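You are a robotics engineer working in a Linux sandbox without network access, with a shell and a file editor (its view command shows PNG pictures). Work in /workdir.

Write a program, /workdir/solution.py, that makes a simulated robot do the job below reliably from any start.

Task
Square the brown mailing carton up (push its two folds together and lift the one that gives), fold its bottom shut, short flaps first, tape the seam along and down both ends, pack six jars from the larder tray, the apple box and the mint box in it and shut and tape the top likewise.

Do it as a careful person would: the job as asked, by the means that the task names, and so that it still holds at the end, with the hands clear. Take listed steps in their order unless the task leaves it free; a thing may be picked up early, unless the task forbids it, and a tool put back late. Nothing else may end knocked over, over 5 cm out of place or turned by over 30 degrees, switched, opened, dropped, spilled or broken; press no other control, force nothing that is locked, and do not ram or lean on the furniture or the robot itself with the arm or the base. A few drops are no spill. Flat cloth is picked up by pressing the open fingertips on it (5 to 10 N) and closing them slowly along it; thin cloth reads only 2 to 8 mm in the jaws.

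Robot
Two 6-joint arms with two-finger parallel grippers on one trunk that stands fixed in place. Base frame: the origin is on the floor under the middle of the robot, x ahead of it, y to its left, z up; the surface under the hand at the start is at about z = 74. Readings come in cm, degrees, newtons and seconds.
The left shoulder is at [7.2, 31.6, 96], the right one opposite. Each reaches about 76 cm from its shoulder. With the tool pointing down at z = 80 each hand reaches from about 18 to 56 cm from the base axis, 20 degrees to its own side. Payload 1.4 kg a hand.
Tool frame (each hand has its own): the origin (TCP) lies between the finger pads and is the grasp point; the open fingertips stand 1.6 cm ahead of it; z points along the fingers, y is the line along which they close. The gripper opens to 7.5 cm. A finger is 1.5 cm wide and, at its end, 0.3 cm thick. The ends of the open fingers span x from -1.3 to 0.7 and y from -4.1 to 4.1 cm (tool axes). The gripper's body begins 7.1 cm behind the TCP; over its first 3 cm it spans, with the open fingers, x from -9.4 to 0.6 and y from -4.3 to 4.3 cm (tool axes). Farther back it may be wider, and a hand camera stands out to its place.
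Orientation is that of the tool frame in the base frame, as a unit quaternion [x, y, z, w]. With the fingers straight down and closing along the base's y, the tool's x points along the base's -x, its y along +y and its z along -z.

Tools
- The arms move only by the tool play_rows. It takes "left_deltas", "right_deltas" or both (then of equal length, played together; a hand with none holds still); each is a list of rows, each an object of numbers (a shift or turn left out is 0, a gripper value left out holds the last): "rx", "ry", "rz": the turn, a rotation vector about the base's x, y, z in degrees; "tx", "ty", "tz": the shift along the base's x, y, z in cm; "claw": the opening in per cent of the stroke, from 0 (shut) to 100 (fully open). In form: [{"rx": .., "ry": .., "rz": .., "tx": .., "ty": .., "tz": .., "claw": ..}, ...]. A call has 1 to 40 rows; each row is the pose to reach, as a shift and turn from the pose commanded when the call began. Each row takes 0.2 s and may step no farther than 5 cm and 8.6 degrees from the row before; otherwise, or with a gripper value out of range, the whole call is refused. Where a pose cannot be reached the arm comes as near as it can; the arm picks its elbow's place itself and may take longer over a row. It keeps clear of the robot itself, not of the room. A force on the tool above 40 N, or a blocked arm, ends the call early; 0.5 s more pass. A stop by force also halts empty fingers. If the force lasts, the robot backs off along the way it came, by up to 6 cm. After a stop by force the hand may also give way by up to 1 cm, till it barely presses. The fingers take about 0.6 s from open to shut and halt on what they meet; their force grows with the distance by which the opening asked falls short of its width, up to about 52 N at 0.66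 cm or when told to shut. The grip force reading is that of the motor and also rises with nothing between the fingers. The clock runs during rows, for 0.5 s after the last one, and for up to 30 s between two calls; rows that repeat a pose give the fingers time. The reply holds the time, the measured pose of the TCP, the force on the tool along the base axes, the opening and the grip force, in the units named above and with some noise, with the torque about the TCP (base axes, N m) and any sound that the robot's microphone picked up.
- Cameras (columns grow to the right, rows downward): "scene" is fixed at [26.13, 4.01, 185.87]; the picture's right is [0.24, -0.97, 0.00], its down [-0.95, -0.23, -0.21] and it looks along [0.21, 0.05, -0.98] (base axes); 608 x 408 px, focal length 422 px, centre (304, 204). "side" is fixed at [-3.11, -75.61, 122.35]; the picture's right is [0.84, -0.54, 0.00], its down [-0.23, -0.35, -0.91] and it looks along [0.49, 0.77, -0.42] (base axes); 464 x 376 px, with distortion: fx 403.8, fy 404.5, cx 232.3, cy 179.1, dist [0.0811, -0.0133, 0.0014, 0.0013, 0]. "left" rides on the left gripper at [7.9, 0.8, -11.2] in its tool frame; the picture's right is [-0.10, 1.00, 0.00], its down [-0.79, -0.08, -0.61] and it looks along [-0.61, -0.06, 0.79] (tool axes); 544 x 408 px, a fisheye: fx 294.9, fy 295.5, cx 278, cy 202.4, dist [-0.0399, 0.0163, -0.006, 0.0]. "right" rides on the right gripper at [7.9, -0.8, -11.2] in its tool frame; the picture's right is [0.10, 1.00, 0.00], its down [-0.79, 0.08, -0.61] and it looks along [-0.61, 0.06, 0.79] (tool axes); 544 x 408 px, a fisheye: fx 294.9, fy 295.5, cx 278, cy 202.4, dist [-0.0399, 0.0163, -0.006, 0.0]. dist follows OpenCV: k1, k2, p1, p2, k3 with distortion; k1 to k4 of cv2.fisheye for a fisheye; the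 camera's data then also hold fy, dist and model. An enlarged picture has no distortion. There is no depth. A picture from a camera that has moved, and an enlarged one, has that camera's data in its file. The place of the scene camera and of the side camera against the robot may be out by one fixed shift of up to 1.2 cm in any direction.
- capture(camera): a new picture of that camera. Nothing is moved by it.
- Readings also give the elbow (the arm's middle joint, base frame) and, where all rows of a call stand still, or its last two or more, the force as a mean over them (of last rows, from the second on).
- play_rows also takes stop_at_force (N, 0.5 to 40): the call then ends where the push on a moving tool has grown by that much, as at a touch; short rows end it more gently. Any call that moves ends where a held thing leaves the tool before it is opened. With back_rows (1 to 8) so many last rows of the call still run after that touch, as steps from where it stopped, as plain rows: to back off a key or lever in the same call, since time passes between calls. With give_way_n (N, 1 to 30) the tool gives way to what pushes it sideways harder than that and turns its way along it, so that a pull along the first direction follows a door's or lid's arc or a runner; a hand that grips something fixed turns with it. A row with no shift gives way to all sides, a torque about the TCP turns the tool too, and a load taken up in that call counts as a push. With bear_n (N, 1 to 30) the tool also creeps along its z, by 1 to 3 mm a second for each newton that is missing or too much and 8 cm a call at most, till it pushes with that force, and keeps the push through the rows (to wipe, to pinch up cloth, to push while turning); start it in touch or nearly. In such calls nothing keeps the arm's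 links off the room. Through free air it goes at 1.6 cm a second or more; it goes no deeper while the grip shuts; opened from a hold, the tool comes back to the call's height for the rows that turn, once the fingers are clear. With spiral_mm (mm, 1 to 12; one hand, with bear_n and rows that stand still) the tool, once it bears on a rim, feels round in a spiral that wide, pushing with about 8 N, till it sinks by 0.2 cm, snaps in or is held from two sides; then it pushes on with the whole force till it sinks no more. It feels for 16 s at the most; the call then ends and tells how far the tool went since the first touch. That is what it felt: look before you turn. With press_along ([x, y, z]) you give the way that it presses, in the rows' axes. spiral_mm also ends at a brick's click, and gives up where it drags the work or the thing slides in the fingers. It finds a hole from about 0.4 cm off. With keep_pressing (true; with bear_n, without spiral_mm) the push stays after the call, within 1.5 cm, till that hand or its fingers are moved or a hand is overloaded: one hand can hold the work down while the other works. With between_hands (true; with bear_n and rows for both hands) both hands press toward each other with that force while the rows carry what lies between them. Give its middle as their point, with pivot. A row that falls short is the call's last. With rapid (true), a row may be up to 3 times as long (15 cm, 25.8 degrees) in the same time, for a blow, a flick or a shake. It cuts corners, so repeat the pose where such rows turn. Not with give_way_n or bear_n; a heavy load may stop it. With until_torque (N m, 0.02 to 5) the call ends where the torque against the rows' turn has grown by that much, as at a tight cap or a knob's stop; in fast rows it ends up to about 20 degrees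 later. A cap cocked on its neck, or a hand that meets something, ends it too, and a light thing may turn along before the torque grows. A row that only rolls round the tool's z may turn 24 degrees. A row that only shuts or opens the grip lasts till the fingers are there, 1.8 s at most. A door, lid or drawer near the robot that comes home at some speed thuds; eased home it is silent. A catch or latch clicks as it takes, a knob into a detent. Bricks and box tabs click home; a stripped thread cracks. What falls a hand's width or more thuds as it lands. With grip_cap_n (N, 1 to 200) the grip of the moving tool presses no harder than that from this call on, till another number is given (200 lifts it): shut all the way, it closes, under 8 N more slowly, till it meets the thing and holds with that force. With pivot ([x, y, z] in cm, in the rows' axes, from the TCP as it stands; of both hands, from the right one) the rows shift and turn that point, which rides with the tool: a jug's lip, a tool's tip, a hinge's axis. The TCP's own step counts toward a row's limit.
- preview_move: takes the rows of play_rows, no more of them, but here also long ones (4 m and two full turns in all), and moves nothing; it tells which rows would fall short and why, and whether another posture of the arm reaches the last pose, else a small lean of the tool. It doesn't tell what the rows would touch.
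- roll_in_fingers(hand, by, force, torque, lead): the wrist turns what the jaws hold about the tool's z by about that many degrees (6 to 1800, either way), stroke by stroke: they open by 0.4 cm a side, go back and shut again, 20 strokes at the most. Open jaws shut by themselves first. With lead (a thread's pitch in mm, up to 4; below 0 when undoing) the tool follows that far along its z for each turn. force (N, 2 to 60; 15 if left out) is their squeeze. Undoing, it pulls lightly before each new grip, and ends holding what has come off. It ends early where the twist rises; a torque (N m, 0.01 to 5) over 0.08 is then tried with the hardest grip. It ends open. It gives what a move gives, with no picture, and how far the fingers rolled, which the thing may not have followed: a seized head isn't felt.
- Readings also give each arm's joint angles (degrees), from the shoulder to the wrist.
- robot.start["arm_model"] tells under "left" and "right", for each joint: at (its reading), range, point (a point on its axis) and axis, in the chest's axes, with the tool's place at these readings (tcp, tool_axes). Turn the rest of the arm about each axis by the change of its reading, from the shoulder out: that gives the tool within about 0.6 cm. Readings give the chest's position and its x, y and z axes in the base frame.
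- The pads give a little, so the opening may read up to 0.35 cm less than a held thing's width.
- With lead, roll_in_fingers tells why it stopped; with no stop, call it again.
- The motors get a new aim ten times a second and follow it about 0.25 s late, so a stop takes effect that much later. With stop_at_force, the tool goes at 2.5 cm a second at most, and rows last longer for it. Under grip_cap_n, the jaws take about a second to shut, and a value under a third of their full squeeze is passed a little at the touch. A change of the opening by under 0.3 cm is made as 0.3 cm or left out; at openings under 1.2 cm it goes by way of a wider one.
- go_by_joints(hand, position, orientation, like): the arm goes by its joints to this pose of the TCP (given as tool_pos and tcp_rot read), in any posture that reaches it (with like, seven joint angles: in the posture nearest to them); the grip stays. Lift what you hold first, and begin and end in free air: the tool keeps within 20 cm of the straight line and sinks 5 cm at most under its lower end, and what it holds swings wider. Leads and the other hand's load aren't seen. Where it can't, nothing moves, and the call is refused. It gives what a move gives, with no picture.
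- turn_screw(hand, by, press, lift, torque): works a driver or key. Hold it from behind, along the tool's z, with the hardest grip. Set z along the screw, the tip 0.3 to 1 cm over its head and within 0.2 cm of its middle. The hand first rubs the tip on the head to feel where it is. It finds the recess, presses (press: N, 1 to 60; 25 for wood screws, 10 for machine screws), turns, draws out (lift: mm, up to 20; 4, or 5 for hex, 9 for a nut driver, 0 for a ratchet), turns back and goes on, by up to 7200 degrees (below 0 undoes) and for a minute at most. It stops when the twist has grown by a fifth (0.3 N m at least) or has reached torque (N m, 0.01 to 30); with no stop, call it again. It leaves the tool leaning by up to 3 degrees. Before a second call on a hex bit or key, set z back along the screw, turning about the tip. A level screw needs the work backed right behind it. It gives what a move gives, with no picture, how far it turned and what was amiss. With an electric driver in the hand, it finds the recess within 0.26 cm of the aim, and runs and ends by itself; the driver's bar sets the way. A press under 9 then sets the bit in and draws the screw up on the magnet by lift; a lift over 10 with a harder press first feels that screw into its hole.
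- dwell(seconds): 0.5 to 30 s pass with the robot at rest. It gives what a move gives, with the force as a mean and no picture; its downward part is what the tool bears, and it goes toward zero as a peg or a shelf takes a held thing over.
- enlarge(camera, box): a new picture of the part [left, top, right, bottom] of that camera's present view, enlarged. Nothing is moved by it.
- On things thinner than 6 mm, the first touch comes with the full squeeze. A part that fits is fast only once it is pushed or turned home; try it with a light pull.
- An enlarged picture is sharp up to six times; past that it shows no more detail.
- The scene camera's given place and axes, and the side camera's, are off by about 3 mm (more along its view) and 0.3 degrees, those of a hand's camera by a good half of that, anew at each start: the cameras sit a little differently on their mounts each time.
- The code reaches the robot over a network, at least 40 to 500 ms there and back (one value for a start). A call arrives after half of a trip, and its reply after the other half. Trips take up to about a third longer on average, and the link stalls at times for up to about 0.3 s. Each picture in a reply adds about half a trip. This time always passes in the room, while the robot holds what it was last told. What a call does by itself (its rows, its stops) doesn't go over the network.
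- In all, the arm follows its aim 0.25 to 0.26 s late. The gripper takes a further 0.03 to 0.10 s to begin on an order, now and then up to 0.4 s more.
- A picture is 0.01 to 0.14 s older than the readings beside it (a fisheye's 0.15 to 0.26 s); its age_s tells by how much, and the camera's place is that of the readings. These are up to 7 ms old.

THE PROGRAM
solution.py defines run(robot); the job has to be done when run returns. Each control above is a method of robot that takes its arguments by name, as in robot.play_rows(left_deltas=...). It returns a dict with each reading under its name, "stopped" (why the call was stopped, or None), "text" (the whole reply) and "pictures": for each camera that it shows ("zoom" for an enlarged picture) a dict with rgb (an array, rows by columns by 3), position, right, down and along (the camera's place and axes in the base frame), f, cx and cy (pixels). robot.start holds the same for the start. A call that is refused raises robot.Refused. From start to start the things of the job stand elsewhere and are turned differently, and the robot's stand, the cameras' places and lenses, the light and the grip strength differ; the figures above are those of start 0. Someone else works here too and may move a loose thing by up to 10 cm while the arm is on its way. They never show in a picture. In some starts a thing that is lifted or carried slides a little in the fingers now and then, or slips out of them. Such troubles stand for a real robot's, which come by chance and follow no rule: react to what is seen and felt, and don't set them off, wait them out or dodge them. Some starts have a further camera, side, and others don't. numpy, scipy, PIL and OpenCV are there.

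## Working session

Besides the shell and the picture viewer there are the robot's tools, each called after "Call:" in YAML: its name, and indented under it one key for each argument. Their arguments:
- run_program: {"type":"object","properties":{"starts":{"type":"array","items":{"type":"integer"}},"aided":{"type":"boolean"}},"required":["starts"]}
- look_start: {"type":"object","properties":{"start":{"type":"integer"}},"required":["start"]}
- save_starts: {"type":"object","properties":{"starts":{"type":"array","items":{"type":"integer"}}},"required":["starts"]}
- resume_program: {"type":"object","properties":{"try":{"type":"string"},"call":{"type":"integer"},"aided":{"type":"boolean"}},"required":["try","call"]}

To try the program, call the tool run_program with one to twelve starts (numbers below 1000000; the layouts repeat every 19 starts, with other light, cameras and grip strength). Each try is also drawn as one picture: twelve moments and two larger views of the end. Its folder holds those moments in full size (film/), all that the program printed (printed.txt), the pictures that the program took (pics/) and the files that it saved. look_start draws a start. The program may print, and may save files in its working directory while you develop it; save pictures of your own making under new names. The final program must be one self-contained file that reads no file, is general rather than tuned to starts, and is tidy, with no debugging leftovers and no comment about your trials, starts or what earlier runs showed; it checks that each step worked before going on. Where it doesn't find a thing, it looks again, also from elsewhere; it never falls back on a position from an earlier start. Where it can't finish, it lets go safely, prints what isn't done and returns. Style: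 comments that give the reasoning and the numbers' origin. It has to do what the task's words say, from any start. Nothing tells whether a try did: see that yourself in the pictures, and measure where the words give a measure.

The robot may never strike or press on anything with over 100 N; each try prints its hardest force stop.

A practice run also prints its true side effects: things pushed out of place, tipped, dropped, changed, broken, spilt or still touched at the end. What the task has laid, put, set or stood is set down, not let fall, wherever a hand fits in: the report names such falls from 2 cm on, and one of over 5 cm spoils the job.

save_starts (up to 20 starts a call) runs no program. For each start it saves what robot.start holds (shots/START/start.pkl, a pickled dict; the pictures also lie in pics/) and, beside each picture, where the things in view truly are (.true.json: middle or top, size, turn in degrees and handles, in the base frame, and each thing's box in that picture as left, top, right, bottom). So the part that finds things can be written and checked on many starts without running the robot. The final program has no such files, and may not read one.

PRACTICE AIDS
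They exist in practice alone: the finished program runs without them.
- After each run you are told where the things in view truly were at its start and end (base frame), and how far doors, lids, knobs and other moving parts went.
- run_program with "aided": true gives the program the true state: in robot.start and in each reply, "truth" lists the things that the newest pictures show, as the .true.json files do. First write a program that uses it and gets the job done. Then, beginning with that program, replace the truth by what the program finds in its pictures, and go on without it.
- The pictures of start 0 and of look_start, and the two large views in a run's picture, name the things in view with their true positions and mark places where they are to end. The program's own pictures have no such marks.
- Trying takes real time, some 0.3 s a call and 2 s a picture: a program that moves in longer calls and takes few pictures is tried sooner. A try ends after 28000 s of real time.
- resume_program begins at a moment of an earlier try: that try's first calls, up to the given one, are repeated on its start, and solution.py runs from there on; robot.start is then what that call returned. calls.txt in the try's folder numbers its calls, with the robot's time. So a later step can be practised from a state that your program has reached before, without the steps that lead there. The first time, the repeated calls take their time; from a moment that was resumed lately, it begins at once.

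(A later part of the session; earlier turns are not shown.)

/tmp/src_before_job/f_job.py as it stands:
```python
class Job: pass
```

```bash
cd /workdir && sed -n 380,741p src/f_job.py
```

```text
            rig.move(**poses, push=dict(left=-force * way, right=force * way), rows=3, **how)
            return np.linalg.norm(left.at(LEFT_STOP) - right.at(RIGHT_LIFT))

        for force in (13, 18, 24):
            self.slide()
            left.contact, right.contact = LEFT_STOP, RIGHT_LIFT
            self.hover_flat(dict(left=left_stop(1.2, 3.5), right=right_lift(2, 1.2, 3.5)), dict(left=0, right=100))
            rig.move(**hands(2, 1.2, 0.6), step=1.5)
            touch = hands(2, 1.2)
            found = rig.feel(dict(left=touch["left"], right=touch["right"].shifted(-0.75 * EZ)))
            rise.update(found)
            rig.move(**hands(2, 1.2), push=0)
            rig.move(**hands(2), step=0.4)
            span = press(2, 6, step=0.5, hold=1)
            press(10, 6, step=0.5)
            press(10, force, step=0.5, hold=1)
            press(16, force - 2, step=0.8)
            # At 28 degrees the folds are 1.1 cm nearer to each other; a carton that only tilts keeps its length.
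            shrunk = span - press(28, force - 5, step=0.8)
            self.note("shrunk", rise, span, shrunk)
            if shrunk > 0.6:
                break
            press(2, 3, step=0.8)
            rig.move(**hands(2, 1.2), push=0)
            rig.move(**hands(2, 1.2, 3.5))
            rise.update(left=0, right=0)
            self.see_flat()
        else:
            raise Failed("the carton's folds do not give")
        for angle, force in ((38, 6), (50, 4), (70, 3), (90, 2)):
            press(angle, force, step=0.8)
        self.see_tube(90)

        # The creases spring back by some 43 degrees, so the walls are folded that far past square and held a while.
        def astride(angle, **how):
            return self.flat @ right_straddle(angle, **how).shifted(rise["right"] * EZ)

        axes = self.flat.R
        rig.move(right=[astride(90, lean=29, drop=1.0), astride(92)], step=0.8, turn=4)
        rig.move(right=astride(92), push=axes @ vec(0, 2, -7), rows=3)
        rig.move(left=left.aim.shifted(axes @ vec(0, 3, 3)), push=0)
        rig.travel("left", READY["left"])
        rig.move(right=[astride(a) for a in np.arange(96, 133, 4)], push=axes @ vec(0, 1, -6), step=1)
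        rig.call("dwell", seconds=8)
        rig.move(right=[astride(115)] + [astride(a).shifted(axes @ vec(0, -1, 1)) for a in (100, 85)], push=0, step=0.8)
        rig.move(right=right.aim.shifted(axes @ vec(-3, -4, 4)))
        self.things["carton"] = Carton(lying_pose(self.flat), ON_FLAPS)
        rig.travel("right", READY["right"])
        if abs(self.see_tube(92) - 90) > 12:
            raise Failed("the carton does not stay square")

    def stand(self, goal):
        """Takes the lying carton by the upper one of the flaps that face the robot and stands it up, these flaps on top."""
        rig, arm, height = self.rig, self.rig.left, self.carton.height
        arm.contact = TIP
        for _ in range(3):
            slant, _ = self.slant_for(self.carton.pose, goal, height)
            hold = flap_hold(height, slant, 18)
            self.hover("left", hold.shifted(-5 * hold.R[:, 2]), 100)
            lying = self.carton.pose
            grip = lying @ hold
            rig.move(left=grip, step=1.5)
            rig.move(left=grip, claw=0, hold=4, grip_cap_n=20)
            if 0.1 < arm.gap < 1:
                break
            rig.move(left=grip, claw=100, hold=2)
            rig.move(left=grip.shifted(-5 * grip.R[:, 2]))
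        else:
            raise Failed("cannot get hold of the carton's flap")
        rig.move(left=raising(lying, goal, height, slant), step=1.5, turn=5)
        end = goal @ flap_hold(height, slant, 0)
        rig.move(left=end, step=0.5, turn=3)
        rig.move(left=end, claw=50, hold=2, grip_cap_n=200)
        rig.move(left=end.shifted(-5 * end.R[:, 2]))
        self.carton.pose = goal
        rig.travel("left", READY["left"])
        self.see_carton()

    # ---- folding

    @property
    def carton(self):
        return self.things["carton"]

    def hover(self, side, pose, claw):
        """Brings a hand to a pose in the carton's frame, following the carton if it has shifted."""
        for _ in range(4):
            before = self.carton.pose
            self.rig.travel(side, before @ pose, claw)
            self.see_carton()
            if before.gap(self.carton.pose)[0] < 1.5 and before.gap(self.carton.pose)[1] < 6:
                return
        raise Failed("the carton does not stand still")

    def fold_short(self, flap):
        """Folds a short flap past level, after which it rests at about 60 degrees."""
        rig, height, out = self.rig, self.carton.height, FACING[flap]
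        rig.right.contact = vec(-2, 0, 0)
        for _ in range(3):
            begin = max(self.carton.angles[flap], 0)
            if begin > 45:
                return
            self.hover("right", short_fold(flap, height, begin).shifted(2.5 * EZ), 0)
            frame = self.carton.pose
            rig.move(right=frame @ short_fold(flap, height, begin).shifted(0.6 * EZ))
            rows = [(frame @ short_fold(flap, height, a), 0,
                     -frame.R @ (np.interp(a, [0, 30, 90], [1.5, 3.2, 4]) * EZ + np.interp(a, [0, 30, 90], [0.5, 0.9, 0]) * out))
                    for a in np.linspace(begin, 105, 19)]
            rig.play(dict(right=rows + rows[-1:] * 8), slides=True)
            back = [short_fold(flap, height, a) for a in (85, 65)] + [short_fold(flap, height, 60).shifted(4.5 * EZ)]
            rig.move(right=[frame @ p for p in back], push=0, step=1.5)
            self.carton.angles[flap] = 60
            self.see_carton()
        if self.carton.angles[flap] <= 45:
            raise Failed("a short flap does not fold")

    def fork_rows(self, flap, angles):
        """The left hand's rows for a long flap. The jaws only follow changes of 0.3 cm or more."""
        rows, gap = [], STROKE * self.rig.left.claw / 100
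        for angle in angles:
            pose, wanted = fork(flap, self.carton.height, angle)
            rows.append((self.carton.pose @ pose, claw_for(gap), -np.interp(angle, [10, 25, 50, 65], [6, 5.1, 5.1, 6]) * EZ))
            gap = wanted if abs(wanted - gap) > 0.33 else gap
        return rows + [(rows[-1][0], claw_for(gap), rows[-1][2])] * 2

    def start_long(self, flap):
        """Sets the left hand astride a long flap and folds it a little over half way."""
        rig, arm, height = self.rig, self.rig.left, self.carton.height
        wide, opening = fork(flap, height, 0, 4.5 - fork(flap, height, 0)[1])
        self.hover("left", wide.shifted(5.6 * EZ), claw_for(opening))
        rig.move(left=self.carton.pose @ wide.shifted(0.7 * EZ), step=1.2)
        pose, opening = fork(flap, height, 0)
        outer = np.sign(FACING[flap] @ pose.R[:, 1])
        arm.contact = vec(0.5, 1.5 * outer, 0)
        rig.move(left=self.carton.pose @ pose, claw=claw_for(opening), push=-4 * EZ, rows=3, hold=1)
        arm.contact = vec(0.5, outer, 0.5)
        rig.play(dict(left=self.fork_rows(flap, np.linspace(0, 52, 12))), slides=True)
        self.carton.angles[flap] = 52

    def fold(self):
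        """Shuts the four flaps, the short ones first, and leaves the left hand holding the long ones down."""
        rig, left, right, height = self.rig, self.rig.left, self.rig.right, self.carton.height
        for flap in (FAR, NEAR):
            self.fold_short(flap)

        # A long flap jams on a short one that is not level, so the right hand bars both till the first lies over them.
        right.contact = vec(-5, 0, -1.55)
        rig.move(right=self.carton.pose @ bar(height, 5.5), claw=0)
        rig.move(right=self.carton.pose @ bar(height, -0.5), push=-5 * EZ, step=0.8)
        self.carton.angles[:2] = 95, 95
        self.start_long(FIRST)
        self.see_carton()
        if self.carton.angles[FIRST] < 35:
            raise Failed("the first long flap does not fold")
        rises = (-0.5, -0.5, 0.5, 3, 5.5, 6, 6, 6, 6, 6, 6)
        rig.play(dict(left=self.fork_rows(FIRST, (52, 55, 57, 58, 62, 68, 75, 82, 90)),
                      right=[(self.carton.pose @ bar(height, r), 0, -5 * EZ * (r < 0)) for r in rises]), slides=True)
        self.carton.angles[:3] = 90, 90, 90
        right.contact = TIP_EDGE
        rig.move(right=self.carton.pose @ Pose((-3, 0, height + 8), down(-90, 24)))
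        self.see_carton()
        if self.carton.angles[FIRST] < 70:
            raise Failed("the first long flap does not shut")

        # Pinning that flap with 14 N also holds the carton against the push on the second.
        rig.move(right=self.carton.pose @ pin(height).shifted(1.5 * EZ), step=2)
        rig.move(right=self.carton.pose @ pin(height), push=-14 * EZ, step=0.5)
        rig.move(left=left.aim.shifted(self.carton.pose.R @ vec(1, 0, 2.5)), push=0, step=1)
        rig.move(left=left.aim.shifted(self.carton.pose.R @ vec(9, 0, 4)))
        self.start_long(SECOND)
        self.see_carton()
        rig.play(dict(left=self.fork_rows(SECOND, np.linspace(52, 90, 9))), slides=True)
        left.contact = TIP_EDGE
        rig.move(left=left.aim, push=-20 * EZ, rows=3)
        rig.move(right=self.carton.pose @ pin(height).shifted(4 * EZ), push=0, step=1.2)
        self.carton.angles[SECOND] = 90
        right.contact = TIP

    # ---- taping

    def tape(self):
        """Draws the gun up the far end, along the seam and down the near end, and cuts the tape by tilting it back."""
        rig, left, right = self.rig, self.rig.left, self.rig.right
        if self.take("right", self.things["gun"], [TAPE_GRIP]) is None:
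            raise Failed("the tape gun is out of reach")
        self.see_carton()
        if min(self.carton.angles) < 80:
            raise Failed("the flaps are not shut")
        height, stop, fix = self.carton.height, (-19, -2, -15, 0, 0), np.zeros(3)
        self.hover("right", gun_at(height, *stop[:3]) @ TAPE_GRIP, 0)
        frame, right.contact, rig.heard = self.carton.pose, TAPE_GRIP.inv()(ROLLER), ""

        def roller():
            return frame.inv()(right.at(right.contact)) - (height + 0.25) * EZ

        def go(*stops, step=0.8):
            """Each stop: the roller's x and height over the lid, the gun's pitch, and the push along x and z."""
            nonlocal stop
            rows = []
            for goal in stops:
                change = np.abs(np.subtract(goal, stop))
                n = math.ceil(max(math.hypot(*change[:2]) / step, change[2] / 4, change[3:].max() / 2, 0.1))
                for x, z, pitch, along, up in np.linspace(stop, goal, n + 1)[1:]:
                    rows.append((frame @ gun_at(height, x, z, pitch).shifted(fix) @ TAPE_GRIP, 0, frame.R @ vec(along, 0, up)))
                stop = goal
            rig.play(dict(right=rows + rows[-1:]))
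            self.note("roller", roller())

        def settle(keep):
            """Friction leaves the roller, 18 cm from the fingers, up to a centimetre off: aim that much further."""
            for _ in range(3):
                miss = vec(stop[0], 0, stop[1]) - roller()
                if np.abs(miss).max() < 0.45:
                    break
                fix[:] += 0.8 * miss
                go(stop)
            fix[:] *= keep

        # The tape takes from 3 N on. The roller is lifted round the corners, where a push would make it jump.
        end = HALF_LONG + CARD / 2 + ROLLER_RADIUS
        go((-end - 1, -5, -10, 0, 0), step=1.5)
        settle(EY)
        go((-end, -5, -10, 6, 0))
        go((-end, -4.2, -9, 6, 0.7), (-end, -0.9, -3, 6, 0.7))
        go((-12.7, -0.7, -3, 0.5, 0), (-12.7, 1, -1, 0.5, 0), (-11.8, 1.7, 0, 0, 0), (-10.2, 1.7, 0, 0, 0))
        settle(EX + EY)
        go((-10.2, 1.2, 0, 0, -6.5))
        fix[0] = 0
        go((-3, 1.2, 5, 0.5, -6.5))

        # The tape now holds the flaps; the left hand makes way and holds the carton by its corner.
        corner, _ = self.corner_hold(frame, height)
        rig.move(left=left.aim.shifted(2.5 * EZ), push=0, step=1)
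        rig.move(left=corner.shifted(2 * EZ), claw=0)
        rig.move(left=corner, step=0.7)
        rig.move(left=corner, push=-16 * EZ, rows=3)
        go((4, 1.2, 12, 0.5, -6.5), (8, 1.2, 25, 0.5, -6.5), (10.1, 1.2, 36, 0.3, -6.5))
        # On the lid the roller's axle reads 0.85 cm over it; any difference is an error of height that holds for the corner too.
        frame = frame.shifted(np.clip(roller()[2] - 0.85, -0.7, 0.7) * EZ)
        go((10.3, 1.5, 38, 0, 0), (12.2, 1.5, 44, 0, 0), (13.1, 0.6, 48, 0, 0), (13.1, -1.3, 50, 0, 0))
        settle(EY + EZ)
        go((end, -1.3, 50, -6, 0))
        fix[2] = 0
        go((end, -5.1, 50, -6, -0.5))
        laid, rig.heard = "rip" in rig.heard, ""
        for pitch in (42, 34, 26):
            if "snap" not in rig.heard:
                go((end, -5.1, pitch, -5, 0))
        cut = "snap" in rig.heard
        go((13.2, -5.1, stop[2], 0, 0), (16, -5, 30, 0, 0))
        rig.move(left=left.aim.shifted(2.5 * EZ), push=0, step=1)
        rig.travel("left", READY["left"])
        go((16, 3, 30, 0, 0), (-6, 6, 0, 0, 0), step=2)
        right.contact = left.contact = TIP
        self.put("right", self.parking)
        self.see_carton()
        if not (laid and cut) or min(self.carton.angles) < 80:
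            raise Failed("the tape does not hold the flaps")

    # ---- turning over

    def lay_down(self):
        """A fingertip on each end wall, to one side of the carton's weight: lifted, it swings onto its side by itself."""
        rig = self.rig
        for side in SIDES:
            rig.arms[side].contact = PINCH_TIPS[side]
            self.hover(side, beside_pinch(side, Pose(PINCH)), 0)

        def hands(*axes, apart=0.0):
            return {s: [pinch(s, axis, apart) for axis in axes] for s in SIDES}

        def squeeze(axis):
            return {s: -7 * hand_sign(s) * axis.R[:, 0] for s in SIDES}

        first = self.carton.pose @ Pose(PINCH)
        rig.move(**hands(first, apart=1.5))
        rig.move(**hands(first), step=0.6)
        rig.move(**hands(first), push=squeeze(first), rows=4, hold=1)
        rig.move(**hands(first.shifted((PINCH_CLEAR - PINCH[2]) * EZ)), step=1)
        # If it hangs short of level, the flaps' edge lands first: the hands go forward as they sink, so that it need not slide.
        high, *sinking, last = (self.spot @ Pose((0, y, z)) for y, z in ((3, PINCH_CLEAR), (3, 15.5), (-1, 12.8), (0, PINCH_LYING - 0.2)))
        rig.move(**hands(high), push=squeeze(high), step=1.2, turn=3, hold=3)
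        rig.move(**hands(*sinking, last), step=0.8)
        rig.move(**hands(last, apart=0.3), push=0, rows=3)
        rig.move(**hands(last, apart=2))
        rig.move(**{s: beside_pinch(s, last) for s in SIDES})
        self.things["carton"] = Carton(laid_down(self.spot), ON_BOTTOM)
        for side in SIDES:
            rig.arms[side].contact = TIP
            rig.travel(side, READY[side])
        self.see_carton()

    # ---- packing

    def bring_nearer(self, side, thing, final):
        """A far thing can only be reached with the hand leaning: it is set down nearer, where the final grips reach it."""
        round_ = thing.name not in BOXES
        grips = [top_grip(yaw, -lean) for lean in range(0, 71, 10) for yaw in range(0, 360, 15 if round_ else 90)]
        grip = self.take(side, thing, grips)
        if grip is None:
            raise Failed("the %s is out of reach" % thing.name)

        def margins(pose):
            tray = self.things["tray"]
            on_tray = np.min(tray.half[:2] - np.abs(tray.pose.inv()(pose.p)[:2])) - 2.5
            yield on_tray if round_ else self.support(pose.p) - 4
            yield from self.reach(side, thing, grip, pose)
            yield from self.margins(Work([], [placed(pose, thing.balls)], []), ("bench", "tray") if round_ else ("bench",))
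            yield best(final, lambda g: self.reach(side, thing, g, pose))[1]

        x, y, _ = thing.pose.p
        pose, margin = best(places(np.arange(24, x, 2), np.arange(y - 24, y + 25, 2), range(0, 360, 30), thing.pose), margins, 1.5)
        self.note("nearer", pose.p, margin)
        self.put(side, pose)

    def pack_one(self, side, choice, slot):
        rig, arm, jar = self.rig, self.rig.arms[side], choice[0].name not in BOXES
        grips = [top_grip(yaw, slot.lean) for yaw in (sorted(range(-180, 180, 15), key=abs) if jar else (0, 180))]
        for _ in range(3):
            choice = sorted(choice, key=lambda t: t.pose.p[0])
            thing, margin = best(choice, lambda t: [best(grips, lambda g: self.reach(side, t, g), 1.0)[1]], 0.8)
            grip = self.take(side, thing, grips) if margin > 0.4 else None
            if grip:
                break
            self.bring_nearer(side, choice[0], grips)
        else:
            raise Failed("the %s is out of reach" % thing.name)
        tall = JAR_HEIGHT if jar else BOX[2]
        hold = slot_pose(slot, tall) @ top_grip(0, slot.lean)
        self.see_carton()
        # The way in: half way to the middle and 1.5 cm over the flaps' edges, tilted if the arm needs it; then over its place.
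        over = self.carton.pose @ hold.shifted(vec(-slot.x / 2, -slot.y / 2, ON_BOTTOM + HINGE_TO_EDGE + 1.5 - FLOOR))
        entry = eased(side, over, over(0, 0, tall))
        rig.travel(side, entry)
        # Should it land on a rim, it is tried a little to the middle, to the empty end, and to either side.
        for shift in ((0, 0), -0.6 * unit((slot.x, slot.y)), (-0.7, 0), (-0.3, 0.7), (-0.3, -0.7), (0.6, 0)):
            frame = self.carton.pose
            way_down = frame @ hold.shifted(vec(slot.dx + shift[0], slot.dy + shift[1], 0))
            above = way_down.shifted(7.8 * EZ)
            above = eased(side, above, above(0, 0, tall), 3)
            rig.move(**{side: above}, step=2, turn=5, hold=1)
            if arm.adrift:
                arm.catch_up()
            if self.lower(side, way_down):
                break
            self.note("blocked", frame.inv()(arm.at.p) - hold.p)
            rig.move(**{side: arm.aim.shifted(1.5 * EZ)})
            self.see_carton()
        else:
            raise Failed("the %s does not go into the carton" % thing.name)
        hold = frame @ hold
        rig.move(**{side: Pose((*hold.p[:2], arm.aim.p[2]), hold.R)}, step=0.7)
        self.let_go(side, hold @ grip.inv(), 0.5)
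        rig.move(**{side: [above, entry]}, step=2.5)
        del self.things[thing.name]

    def pack(self):
        for slot in SLOTS[:6]:
            self.pack_one("left", [t for name, t in self.things.items() if name.startswith("jar")], slot)
        self.rig.travel("left", READY["left"])
        for name, slot in zip(BOXES, SLOTS[6:]):
            self.pack_one("right", [self.things[name]], slot)
```

```bash
cd /workdir && cat src/c_see.py src/c_things.py; cat log.sh sv.py last.sh; ls runs | tail -20; ls runs/058_start39 | head -80
```

```text
# ---------------------------------------------------------------- perception

def blur(a, sigma):
    return cv2.GaussianBlur(a, (0, 0), sigma)


def disc(radius):
    n = 2 * max(1, int(round(radius))) + 1
    return cv2.getStructuringElement(cv2.MORPH_ELLIPSE, (n, n))


def pick(image, px, mode=cv2.INTER_LINEAR):
    """The image's values at an array of pixels of any shape."""
    flat = np.ascontiguousarray(px, np.float32).reshape(-1, 2)
    n = len(flat)
    flat = np.pad(flat, ((0, -n % 1024), (0, 0))).reshape(-1, 1024, 2)
    out = cv2.remap(image, flat, None, mode)
    return out.reshape((-1,) + image.shape[2:])[:n].reshape(px.shape[:-1] + image.shape[2:])


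def sample(view, pts, mask=None):
    """Colours of base-frame points in a view, and which of them it shows."""
    px = view.pixel(pts)
    if mask is None:
        mask = np.pad(np.ones(np.subtract(view.rgb.shape[:2], 4), np.uint8), 2)
    seen = (pick(mask, px, cv2.INTER_NEAREST) > 0) & ((pts - view.pose.p) @ view.pose.R[:, 2] > 1)
    return pick(view.rgb, px).astype(np.float32), seen


def grid(frame, xs, ys, res):
    """Points of a frame's x-y plane laid out as a map: x up, y to the left."""
    X, Y = np.meshgrid(np.arange(xs[1], xs[0], -res), np.arange(ys[1], ys[0], -res), indexing="ij")
    return frame(np.stack([X, Y, np.zeros_like(X)], -1))


class BenchMap(View):
    """Enlarged scene pictures joined into one that looks straight down from the scene camera's place."""
    RES = 0.15
    XS, YS = (12.0, 88.0), (-72.0, 68.0)

    def __init__(self, tiles):
        self.points = grid(Pose((0, 0, TABLE)), self.XS, self.YS, self.RES)
        total, weight = 0.0, 0.0
        for tile in tiles:
            colours, seen = sample(tile, self.points)
            w = cv2.distanceTransform(seen.astype(np.uint8), cv2.DIST_L2, 3)
            total, weight = total + colours * w[..., None], weight + w
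        self.seen = weight > 0
        eye = tiles[0].pose.p
        View.__init__(self, dict(
            rgb=(total / np.maximum(weight, 1e-3)[..., None]).round().astype(np.uint8), position=eye,
            right=-EY, down=-EX, along=-EZ, f=(eye[2] - TABLE) / self.RES,
            cx=(self.YS[1] - eye[1]) / self.RES + 0.5, cy=(self.XS[1] - eye[0]) / self.RES + 0.5))


def map_bench(rig):
    """Covers the bench with enlarged scene pictures of about 0.13 cm a pixel."""
    scene = rig.look("scene")
    height, width = scene.rgb.shape[:2]
    px = scene.pixel(grid(Pose((0, 0, TABLE)), (18, 80), (-64, 58), 3.0)).reshape(-1, 2)
    px = px[np.all((px > 0) & (px < (width, height)), axis=1)]
    size = np.minimum(1.0, 0.13 * scene.f[0] / (scene.pose.p[2] - TABLE)) * vec(width, height)
    low, high = px.min(0), px.max(0)
    steps = [np.linspace(low[k], max(low[k], high[k] - size[k]), 1 + math.ceil(max(0, high[k] - low[k] - size[k]) / (size[k] - 6)))
             for k in (0, 1)]
    tiles = []
    for u in steps[0]:
        for v in steps[1]:
            corner = np.minimum(vec(u, v), vec(width, height) - size)
            if np.all((px >= corner) & (px <= corner + size), axis=1).sum() > 3:
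                tiles.append(rig.zoom("scene", [*corner, *(corner + size)]))
    return BenchMap(tiles)


def place(x, y, yaw, z=TABLE):
    return Pose((x, y, z), rot(EZ, yaw))


def log_colours(rgb):
    """Logarithms, so that a step between two colours is as strong in dim light as in bright."""
    return np.log(np.asarray(rgb, np.float32) + 8)


def find_flat_carton(bench):
    """The flat carton's frame (x toward its top flaps, y toward its left fold) by its outline, creases and two slots."""
    res, best = 0.2, (-np.inf, None)

    def score_map(frame, half):
        pts = grid(frame, (-half, half), (-half - 6, half + 6), res)
        img = blur(log_colours(sample(bench, pts)[0]), 0.8)
        across, along = (np.minimum(np.linalg.norm(g, axis=-1), 0.06) for g in np.gradient(img, axis=(0, 1)))
        grey = img.mean(-1)
        slot = np.clip(np.minimum(np.roll(grey, 4, 1), np.roll(grey, -4, 1)) - grey, 0, 0.4)
        crease = np.clip(np.minimum(np.roll(grey, 4, 0), np.roll(grey, -4, 0)) - grey, -0.05, 0.08)

        def line(image, x, y, dx, dy):
            mean = cv2.blur(image, (max(1, round(dy / res)), max(1, round(dx / res))))
            return ndimage.shift(mean, (x / res, y / res), order=0)

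        total = 0.0
        for s in (-1, 1):
            total = (total + np.log(0.01 + line(across, s * FLAT_WIDE / 2, 0, 0, FLAT_LONG - 2))
                     + np.log(0.01 + line(along, 0, s * FLAT_LONG / 2, FLAT_WIDE - 2, 0))
                     + np.log(0.03 + line(slot, s * 8.7, FLAT_LONG / 2 - WIDE - 0.1, 6, 0))
                     + np.log(0.07 + line(crease, s * DEEP / 2, 0, 0, FLAT_LONG - 2)))
        k = np.unravel_index(np.argmax(total), total.shape)
        return total[k], Pose(pts[k], frame.R)

    for yaw in np.arange(-40, 40.1, 2.0):
        best = max(best, score_map(place(43, 0, yaw, TABLE + 1.1), 36), key=lambda b: b[0])
    rough = best[1]
    for turn in np.arange(-1.5, 1.6, 0.5):
        best = max(best, score_map(rough.turned(EZ, turn), 16), key=lambda b: b[0])
    return place(*best[1].p[:2], heading(best[1].R[:, 0])), best[0]


# Jars and boxes have their origin in the middle of their top; the gun has it at the front of its handle, x toward the roller.
JAR_RADIUS, JAR_HEIGHT, LID_HEIGHT, TRAY_FLOOR = 2.5, 6.6, 1.3, 0.4
BOX = vec(5.6, 3.4, 7.2)
GUN_Z, HUB, ROLLER, ROLLER_RADIUS = 2.9, vec(5.9, 2.5, 0), vec(16.45, -3.4, 0), 1.2


def drum(middle, radius, low, high):
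    a = np.linspace(0, 2 * np.pi, 28, endpoint=False)
    return np.vstack([np.column_stack([radius * np.cos(a), radius * np.sin(a), np.full_like(a, z)]) for z in (low, high)]) + middle


def brick(low, high):
    return np.array(list(itertools.product(*(np.linspace(a, b, 3) for a, b in zip(low, high)))))


LID_SOLIDS = [drum((0, 0, 0), JAR_RADIUS - 0.1, -LID_HEIGHT, 0)]
BOX_SOLIDS = [brick(BOX * (-0.5, -0.5, -1), BOX * (0.5, 0.5, 0))]
GUN_SOLIDS = [drum(HUB, 3.75, 2.4, 2.5), np.vstack([brick((-13, -1.1, -0.8), (0, 1.1, 0.8)), brick((-13, -0.6, -1.3), (0, 0.6, 1.3))])]


def tints(view):
    """Red over green and green over blue, as logarithms and counted from the colour that the bench has in this camera."""
    c = blur(log_colours(view.rgb), 0.7)
    return c[..., 0] - c[..., 1] - view.wood[0], c[..., 1] - c[..., 2] - view.wood[1]


def wood_tint(colours):
    c = log_colours(colours).reshape(-1, 3)
    return np.median(c[:, :2] - c[:, 1:], axis=0)


def likeness(view, colour):
    """From 0 to 1. Against the wood, red reads (0.6, -0.25), green (-0.5, 0.05), and lids and tape (0.2, 0.45)."""
    a, b = tints(view)
    margins = {"red": (a - b - 0.42, a - 0.2), "green": (-0.27 - a, b + 0.22), "gold": (1.3 * (b - 0.2), 0.3 - a + b)}[colour]
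    return np.clip(0.5 + 2.5 * np.minimum(*margins), 0, 1)


def outline(view, points, n=48):
    """Evenly spread pixels on the outline of a convex solid, with the outward directions."""
    hull = cv2.convexHull(view.pixel(points).astype(np.float32))[:, 0]
    edges = np.roll(hull, -1, 0) - hull
    lengths = np.linalg.norm(edges, axis=1) + 1e-6
    ends = np.cumsum(lengths)
    along = (np.arange(n) + 0.5) / n * ends[-1]
    k = np.searchsorted(ends, along)
    way = edges[k] / lengths[k, None]
    return hull[k] + way * (along - ends[k] + lengths[k])[:, None], way[:, ::-1] * (1, -1)


def cm_in_pixels(view, point):
    return view.f[0] / ((point - view.pose.p) @ view.pose.R[:, 2] if not view.model else np.linalg.norm(point - view.pose.p))


def outline_score(view, image, solids, pose, reach):
    """How much more of a colour lies just inside than just outside the solids' outlines (1 at best)."""
    px, out = (np.vstack(v) for v in zip(*(outline(view, pose(solid)) for solid in solids)))
    steps = reach * cm_in_pixels(view, pose.p) * vec(-1, -0.6, -0.25, 0.25, 0.6, 1)
    at = px + steps[:, None, None] * out
    values = ndimage.map_coordinates(image, [at[..., 1], at[..., 0]], order=1)
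    return values[:3].mean() - values[3:].mean()


def nudged(pose, v):
    """The pose moved over the bench by v[:2] and turned by v[2] tenths of a radian."""
    return pose.shifted(vec(v[0], v[1], 0)).turned(EZ, 5.73 * v[2]) if len(v) > 2 else pose.shifted(vec(*v, 0))


def climb(score, pose, step, freedoms=3):
    """The best pose near this one, and its score."""
    first = np.vstack([np.zeros(freedoms), step * np.eye(freedoms)])
    best = optimize.minimize(lambda v: -score(nudged(pose, v)), first[0], method="Nelder-Mead",
                             options=dict(initial_simplex=first, xatol=0.04 * step, fatol=1e-3))
    return nudged(pose, best.x), -best.fun


def fit_outline(view, image, solids, guesses, freedoms=3):
    wide, fine = (functools.partial(outline_score, view, image, solids, reach=r) for r in (1.0, 0.35))
    fits = [climb(fine, climb(wide, g, 0.7, freedoms)[0], 0.25, freedoms) for g in sorted(guesses, key=wide)[-3:]]
    return max(fits, key=lambda f: f[1])


def blobs(view, image, z, middle, half, radius):
    """Places at a height where a colour fills a disc of this radius, the fullest first."""
    res = 0.25
    pts = grid(Pose((*middle[:2], z)), (-half, half), (-half, half), res)
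    ahead = (pts - view.pose.p) @ view.pose.R[:, 2] > 1
    flat = pick(image, view.pixel(pts)) * ahead
    kernel = disc(radius / res).astype(np.float32)
    filled = blur(cv2.filter2D(flat, -1, kernel / kernel.sum()), 3)
    found = []
    while filled.max() > 0.45 and len(found) < 24:
        k = np.unravel_index(filled.argmax(), filled.shape)
        found.append(pts[k])
        filled[np.linalg.norm(pts - pts[k], axis=-1) < max(2 * radius, 3.5)] = 0
    return found


def distinct(fits, least):
    """The poses of those fits that score well enough, the best first, each place once."""
    kept = []
    for pose, score in sorted(fits, key=lambda f: -f[1]):
        if score > least and all(pose.gap(k)[0] > 3 for k in kept):
            kept.append(pose)
    return kept


def find_jars(view, middle, half, floor=TRAY_FLOOR):
    image = likeness(view, "gold")
    spots = blobs(view, image, TABLE + floor + JAR_HEIGHT, middle, half, 2.1)
    return distinct([fit_outline(view, image, LID_SOLIDS, [Pose(p)], 2) for p in spots], 0.4)


def find_boxes(view, colour, middle, half, floor=0.0, gun=None):
    image, fits = likeness(view, colour), []
    for solid in GUN_SOLIDS if gun else ():
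        # The gun is as red as the apple box.
        grown = solid + 0.5 * np.sign(solid - solid.mean(0))
        cv2.fillConvexPoly(image, cv2.convexHull(np.clip(view.pixel(gun(grown)), -9999, 9999).astype(np.int32)), 0)
    for p in blobs(view, image, TABLE + floor + BOX[2], middle, half, 1.5):
        # The blob may be the top or a side, which shows nearer to the camera.
        away = unit(vec(*(p - view.pose.p)[:2], 0))
        guesses = [Pose(p + d * away, rot(EZ, yaw)) for d in (0, 1.5, 3) for yaw in range(0, 180, 15)]
        fits.append(fit_outline(view, image, BOX_SOLIDS, guesses))
    return distinct(fits, 0.36)


def find_gun(view, middle, half):
    image = likeness(view, "red")
    fits = []
    for p in blobs(view, image, TABLE + GUN_Z + 2.5, middle, half, 3.3):
        guesses = [Pose(p - 2.5 * EZ, rot(EZ, yaw)) @ Pose(-HUB) for yaw in range(0, 360, 4)]
        fits.append(fit_outline(view, image, GUN_SOLIDS, guesses))
    return next(iter(distinct(fits, 0.42)), None)


def find_bench_edges(bench):
    """The x of the bench's front edge and the y of its right end: the floor is greyer than the wood."""
    wood = tints(bench)[1] > -0.14
    edges = []
    for axis, band in ((0, np.abs(bench.points[..., 1]) < 45), (1, np.abs(bench.points[..., 0] - 55) < 14)):
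        votes = np.where(band & bench.seen, np.where(wood, 1.0, -1.0), 0.0).sum(1 - axis)
        edges.append(np.take(bench.points, np.argmax(np.cumsum(votes)), axis)[0, axis])
    return edges
#!/bin/bash
# log.sh run [from-stage-regex] [n]
grep -v "^CHECK\|^corner\|moved \[ *-\?0\. \+-\?0\. *\]" $(ls runs/$1/log.txt runs/$1/printed.txt 2>/dev/null | head -1) | sed 's/array(//g; s/play_rows STOPPED: stopped in//; s/np.float64//g; s/carton moved/C/; s/the force on the tool //; s/ F \[.*//' | cut -c1-150 | sed -n "/${2:-=====}/,\$p" | head -${3:-150}
"""sv.py run lo hi [q] : tips, forces and the carton's truth"""
exec(open('/workdir/off.py').read())
run,lo,hi=sys.argv[1],int(sys.argv[2]),int(sys.argv[3])
with open(f'/workdir/runs/{run}/states.pkl','rb') as f:
    while True:
        try: n,arms,T=pickle.load(f)
        except EOFError: break
        if not lo<=n<=hi: continue
        arms=_live(arms); o=[]
        for s,a in arms.items():
            if len(sys.argv)>4:
                if s[0] in sys.argv[4]: o.append('%s at %s aim %s q %s g%.2f F%s'%(s[0],a.at.p.round(1),a.aim.p.round(1),a.q.round(0),a.gap,a.force.round(0)))
            else: o.append('%s %s F%s'%(s[0],a.at(a.contact).round(1),a.force.round(0)))
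        C={x['name'][len(C_)+1:]:x for x in T if x['name'].startswith(C_)}
        print(n,*o,'|',*(['%s y%.0f t%.0f'%(C['']['centre'],C['']['yaw'],C['']['tilt'])] if '' in C else []),*['%s=%.0f'%(k[0]+k.split()[1][0].upper(),x['now']) for k,x in sorted(C.items()) if 'now' in x and 'flap' in k and (len(sys.argv)>4 or 'top' in k)])
#!/bin/bash
# last.sh [cols] [width] [glob]: montage of the snaps of the newest run
d=$(ls -d /workdir/runs/* | sort | tail -1); python3 /workdir/mont.py /workdir/v.png ${1:-3} ${2:-464} $d/${3:-s[0-9]*}.png; echo $d
045_start2
046_start2
047_start2
048_start2
049_start2
050_start2
051_start2
052_start2
053_start2
054_start2
055_start19
055_start2
055_start28
056_start19
057_start19
058_start2
058_start24
058_start25
058_start28
058_start39
calls.txt
ck_0.pkl
ck_1.pkl
ck_2.pkl
ck_3.pkl
ck_4.pkl
ck_5.pkl
film
film.png
find038.pkl
find038.png
find041.pkl
find041.png
find147.pkl
find147.png
log.txt
pics
printed.txt
s00__scene.png
s01__side.png
see055_flat.pkl
see055_flat.png
see062_flat.pkl
see062_flat.png
see065_flat.pkl
see065_flat.png
see082_tube.pkl
see082_tube.png
see092_tube.pkl
see092_tube.png
see095_carton.pkl
see095_carton.png
see097_carton.pkl
see097_carton.png
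see105_carton.pkl
see105_carton.png
see108_carton.pkl
see108_carton.png
see112_carton.pkl
see112_carton.png
see114_carton.pkl
see114_carton.png
see118_carton.pkl
see118_carton.png
see122_carton.pkl
see122_carton.png
see128_carton.pkl
see128_carton.png
see131_carton.pkl
see131_carton.png
see137_carton.pkl
see137_carton.png
see141_carton.pkl
see141_carton.png
see152_carton.pkl
see152_carton.png
see154_carton.pkl
see154_carton.png
see182_carton.pkl
see182_carton.png
solution.py
states.pkl
```

```bash
cd /workdir && ./log.sh 058_start39 "===== 6" 60; python3 sv.py 058_start39 158 178 lr | cut -c1-330
```

```text
===== 6 tape call 145 t 270
[147] 277s search gun fisheye ('moved', [0.62, 0.23])) ('err', [ 0.06, -0.42,  0.  ]), 1.4)
[152] 284s C [-0.   0.5  0. ] -0.3 at [43.3 -7.1] 127 flaps [90, None, 90, 90] skew -2 fit 0.2
[154] 290s C [0. 0. 0.] -0.0 at [43.3 -7.1] 127 flaps [90, None, 90, 90] skew -2 fit 0.2
[155] 292s roller [-13.54  -0.17  -4.87]
[156] 294s roller [-12.46   0.06  -5.02]
  [157] | heard: rip
[157] 296s roller [-12.04   0.03  -0.94]
[158] 299s roller [-10.16  -0.19   1.98]
  [159] | heard: rip
[159] 301s roller [-10.07  -0.01   1.28]
[160] 303s roller [-3.26 -0.17  1.28]
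  [165] | heard: snap
[165] 316s roller [9.62 0.25 1.06]
[166] 319s roller [13.28 -0.17 -1.31]
[167] 321s roller [12.32  0.24 -1.46]
[168] 323s roller [12.36  0.33 -5.42]
[169] 324s roller [12.33  0.21 -5.19]
[170] 325s roller [12.49  0.03 -5.09]
[171] 327s roller [12.89 -0.3  -4.73]
[172] 329s roller [16.09 -0.06 -5.1 ]
[175] 338s roller [-6.33 -0.22  6.09]
[182] 353s C [  2.6 -14.5   0. ] 24.3 at [53.2  3.8] 152 flaps [90, None, None, None] skew 2 fit 0.7
FAILED tape the tape does not hold the flaps
[184] T : C [49.2, -3.2, 86.4] yaw -29 tilt 85; leftB=90; leftT=2; leftW=92; red tape gun [35.7, -50.3, 76.9] yaw 39 tilt 0
158 l at [39. -0. 92.] aim [39.4 -0.5 92.6] q [ 39.   9. 127.  -9.  79.  -8.] g4.65 F[ 0. -0. 24.] r at [ 52.2 -17.5 111.5] aim [ 52.  -17.5 111.2] q [  5.  -3. 122. -32.  57.   1.] g2.18 F[ 1. -0. -4.] | [36.8, -11.8, 86.4] y-51 t90 bB=90 fB=90 lB=90
159 l at [39. -0. 92.] aim [39.4 -0.5 92.6] q [ 39.   9. 127.  -9.  79.  -8.] g4.65 F[ 0.  0. 23.] r at [ 52.1 -17.5 110.7] aim [ 52.  -17.5 110.7] q [  5.  -3. 123. -32.  57.   1.] g2.18 F[-0.  0.  4.] | [36.8, -11.8, 86.4] y-51 t90 bB=90 fB=90 lB=90
160 l at [39. -0. 92.] aim [39.4 -0.5 92.6] q [ 39.   9. 127.  -9.  79.  -8.] g4.65 F[ 1. -0. 24.] r at [ 46.9 -10.7 111. ] aim [ 46.7 -10.5 110.9] q [ 20. -12. 131. -31.  73.  -4.] g2.18 F[ 1. -2.  2.] | [36.8, -11.8, 86.4] y-51 t90 bB=90 fB=90 lB=90
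161 l at [39.3 -0.5 95.1] aim [39.4 -0.5 95.1] q [ 39.   6. 122.  -5.  79.  -8.] g4.65 F[-0.  1. -0.] r at [ 46.9 -10.7 111. ] aim [ 46.7 -10.5 110.9] q [ 20. -12. 131. -31.  73.  -4.] g2.18 F[ 0. -2.  4.] | [36.8, -11.8, 86.4] y-51 t90 bB=90 fB=90 lB=90
162 l at [42.9  5.1 94.2] aim [42.9  5.1 94.1] q [13. 36. 92. 32. 27. 33.] g0.00 F[-0.  0.  1.] r at [ 46.9 -10.7 111. ] aim [ 46.7 -10.5 110.9] q [ 20. -12. 131. -31.  73.  -4.] g2.18 F[ 0. -0.  4.] | [36.8, -11.8, 86.4] y-51 t90 bB=90 fB=90 lB=90
163 l at [42.8  5.  92.3] aim [42.9  5.1 92.1] q [13. 37. 94. 28. 27. 33.] g0.00 F[0. 0. 1.] r at [ 46.9 -10.7 111. ] aim [ 46.7 -10.5 110.9] q [ 20. -12. 131. -31.  73.  -4.] g2.18 F[ 0. -2.  4.] | [36.8, -11.8, 86.4] y-51 t90 bB=90 fB=90 lB=90
164 l at [42.8  4.9 92.2] aim [42.9  5.1 92.1] q [13. 38. 94. 28. 28. 32.] g0.00 F[-1.  2. 21.] r at [ 46.9 -10.7 111. ] aim [ 46.7 -10.5 110.9] q [ 20. -12. 131. -31.  73.  -4.] g2.18 F[ 0. -1.  5.] | [36.8, -11.8, 86.4] y-51 t90 bB=90 fB=90 lB=90
165 l at [42.9  4.9 92.2] aim [42.9  5.1 92.1] q [13. 38. 94. 28. 28. 32.] g0.00 F[-2.  0. 21.] r at [ 33.    7.2 109.1] aim [ 32.9   7.6 109.3] q [ 69.  -3. 128. -37. 121. -34.] g2.18 F[ 0. -2.  5.] | [36.8, -11.8, 86.4] y-51 t90 bB=90 fB=90 lB=90
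166 l at [42.9  4.9 92.2] aim [42.9  5.1 92.1] q [13. 38. 94. 28. 28. 32.] g0.00 F[-2.  0. 22.] r at [ 28.9  13.  104.8] aim [ 28.8  13.  104.6] q [ 79.  12. 124. -49. 132. -48.] g2.18 F[-0. -0. -3.] | [36.8, -11.8, 86.4] y-51 t90 bB=90 fB=90 lB=90
167 l at [42.9  4.9 92.2] aim [42.9  5.1 92.1] q [13. 38. 94. 28. 28. 32.] g0.00 F[-2.  0. 21.] r at [ 29.3  12.3 104.5] aim [ 29.2  12.6 104.6] q [ 78.  12. 125. -48. 132. -48.] g2.18 F[-4.  4. -4.] | [37.5, -12.6, 86.4] y-51 t90 bB=90 fB=90 lB=90
168 l at [42.9  4.9 92.2] aim [42.9  5.1 92.1] q [13. 38. 94. 28. 28. 32.] g0.00 F[-0. -0. 22.] r at [ 29.2  12.3 100.5] aim [ 29.2  12.6 100.8] q [ 79.  17. 129. -57. 132. -48.] g2.18 F[-5.  2. -2.] | [37.5, -12.6, 86.4] y-51 t90 bB=90 fB=90 lB=90
169 l at [42.9  4.9 92.2] aim [42.9  5.1 92.1] q [13. 38. 94. 28. 28. 32.] g0.00 F[-2.  1. 20.] r at [ 30.5  10.8 102.1] aim [ 30.4  10.9 102.3] q [ 76.  12. 131. -54. 129. -41.] g2.18 F[-3.  6. -4.] | [37.5, -12.6, 86.4] y-51 t90 bB=90 fB=90 lB=90
170 l at [42.9  4.9 92.2] aim [42.9  5.1 92.1] q [13. 38. 94. 28. 28. 32.] g0.00 F[ 0.  0. 21.] r at [ 31.7   9.1 103.4] aim [ 31.8   9.1 103.4] q [ 72.   6. 133. -51. 124. -33.] g2.18 F[-4.  7. -3.] | [37.6, -12.5, 86.4] y-51 t90 bB=90 fB=90 lB=90
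171 l at [43.   5.  92.2] aim [42.9  5.1 92.1] q [13. 38. 94. 28. 28. 32.] g0.00 F[ 0.  0. 20.] r at [ 33.1   7.4 104.7] aim [ 33.3   7.2 104.3] q [ 67.   1. 135. -50. 120. -26.] g2.18 F[-4.  7. -1.] | [37.6, -12.5, 86.4] y-51 t90 bB=90 fB=90 lB=90
172 l at [42.9  5.  92.2] aim [42.9  5.1 92.1] q [13. 38. 94. 28. 28. 32.] g0.00 F[-0.  0. 21.] r at [ 30.6  10.7 104. ] aim [ 30.4  10.9 104. ] q [ 74.   7. 130. -50. 126. -28.] g2.18 F[-1. -2. -4.] | [37.6, -12.5, 86.4] y-51 t90 bB=90 fB=90 lB=90
173 l at [42.8  5.1 94.2] aim [42.9  5.1 94.6] q [13. 36. 91. 33. 28. 33.] g0.00 F[-0.  1. -2.] r at [ 30.6  10.7 104. ] aim [ 30.4  10.9 104. ] q [ 74.   7. 130. -50. 126. -28.] g2.18 F[ 0. -1. -4.] | [38.2, -12.1, 86.4] y-51 t82 bB=86 fB=89 lB=90
174 l at [ 26.8  41.8 100.2] aim [ 27.  42. 100.] q [-29. -11. 108.  68.  88. -10.] g0.00 F[ 1. -0. -0.] r at [ 30.5  10.8 104.1] aim [ 30.4  10.9 104. ] q [ 74.   7. 130. -50. 126. -28.] g2.18 F[ 0. -1. -4.] | [49.2, -3.2, 86.4] y-29 t85 bB=85 fB=89 lB=90 lT=2
175 l at [ 26.8  41.8 100.2] aim [ 27.  42. 100.] q [-29. -11. 108.  68.  88. -10.] g0.00 F[ 1.  1. -0.] r at [ 49.7 -14.4 115.8] aim [ 49.5 -14.2 115.7] q [ 11. -10. 118. -21.  64.   1.] g2.18 F[-2. -1. -6.] | [49.2, -3.2, 86.4] y-29 t85 bB=85 fB=89 lB=90 rB=90
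176 l at [ 26.8  41.8 100.2] aim [ 27.  42. 100.] q [-29. -11. 108.  68.  88. -10.] g0.00 F[1. 1. 0.] r at [ 32.8 -55.1  83.2] aim [ 32.8 -55.   83.2] q [-50.  26. 107.  45.  91.  90.] g2.18 F[-1.  1. -4.] | [49.2, -3.2, 86.4] y-29 t85 lB=90 lT=2
177 l at [ 26.8  41.8 100.2] aim [ 27.  42. 100.] q [-29. -11. 108.  68.  88. -10.] g0.00 F[-0.  0.  1.] r at [ 33.7 -54.9  77.5] aim [ 32.8 -55.   77. ] q [-51.  33. 111.  32.  88.  90.] g2.18 F[-0.  0.  0.] | [49.2, -3.2, 86.4] y-29 t85 lB=90 lT=2
178 l at [ 26.8  41.8 100.2] aim [ 27.  42. 100.] q [-29. -11. 108.  68.  88. -10.] g0.00 F[1. 0. 1.] r at [ 33.6 -54.8  76.2] aim [ 32.8 -55.   75.9] q [-51.  35. 112.  30.  89.  90.] g2.18 F[ 1. -3.  4.] | [49.2, -3.2, 86.4] y-29 t85 lB=90 lT=2
```

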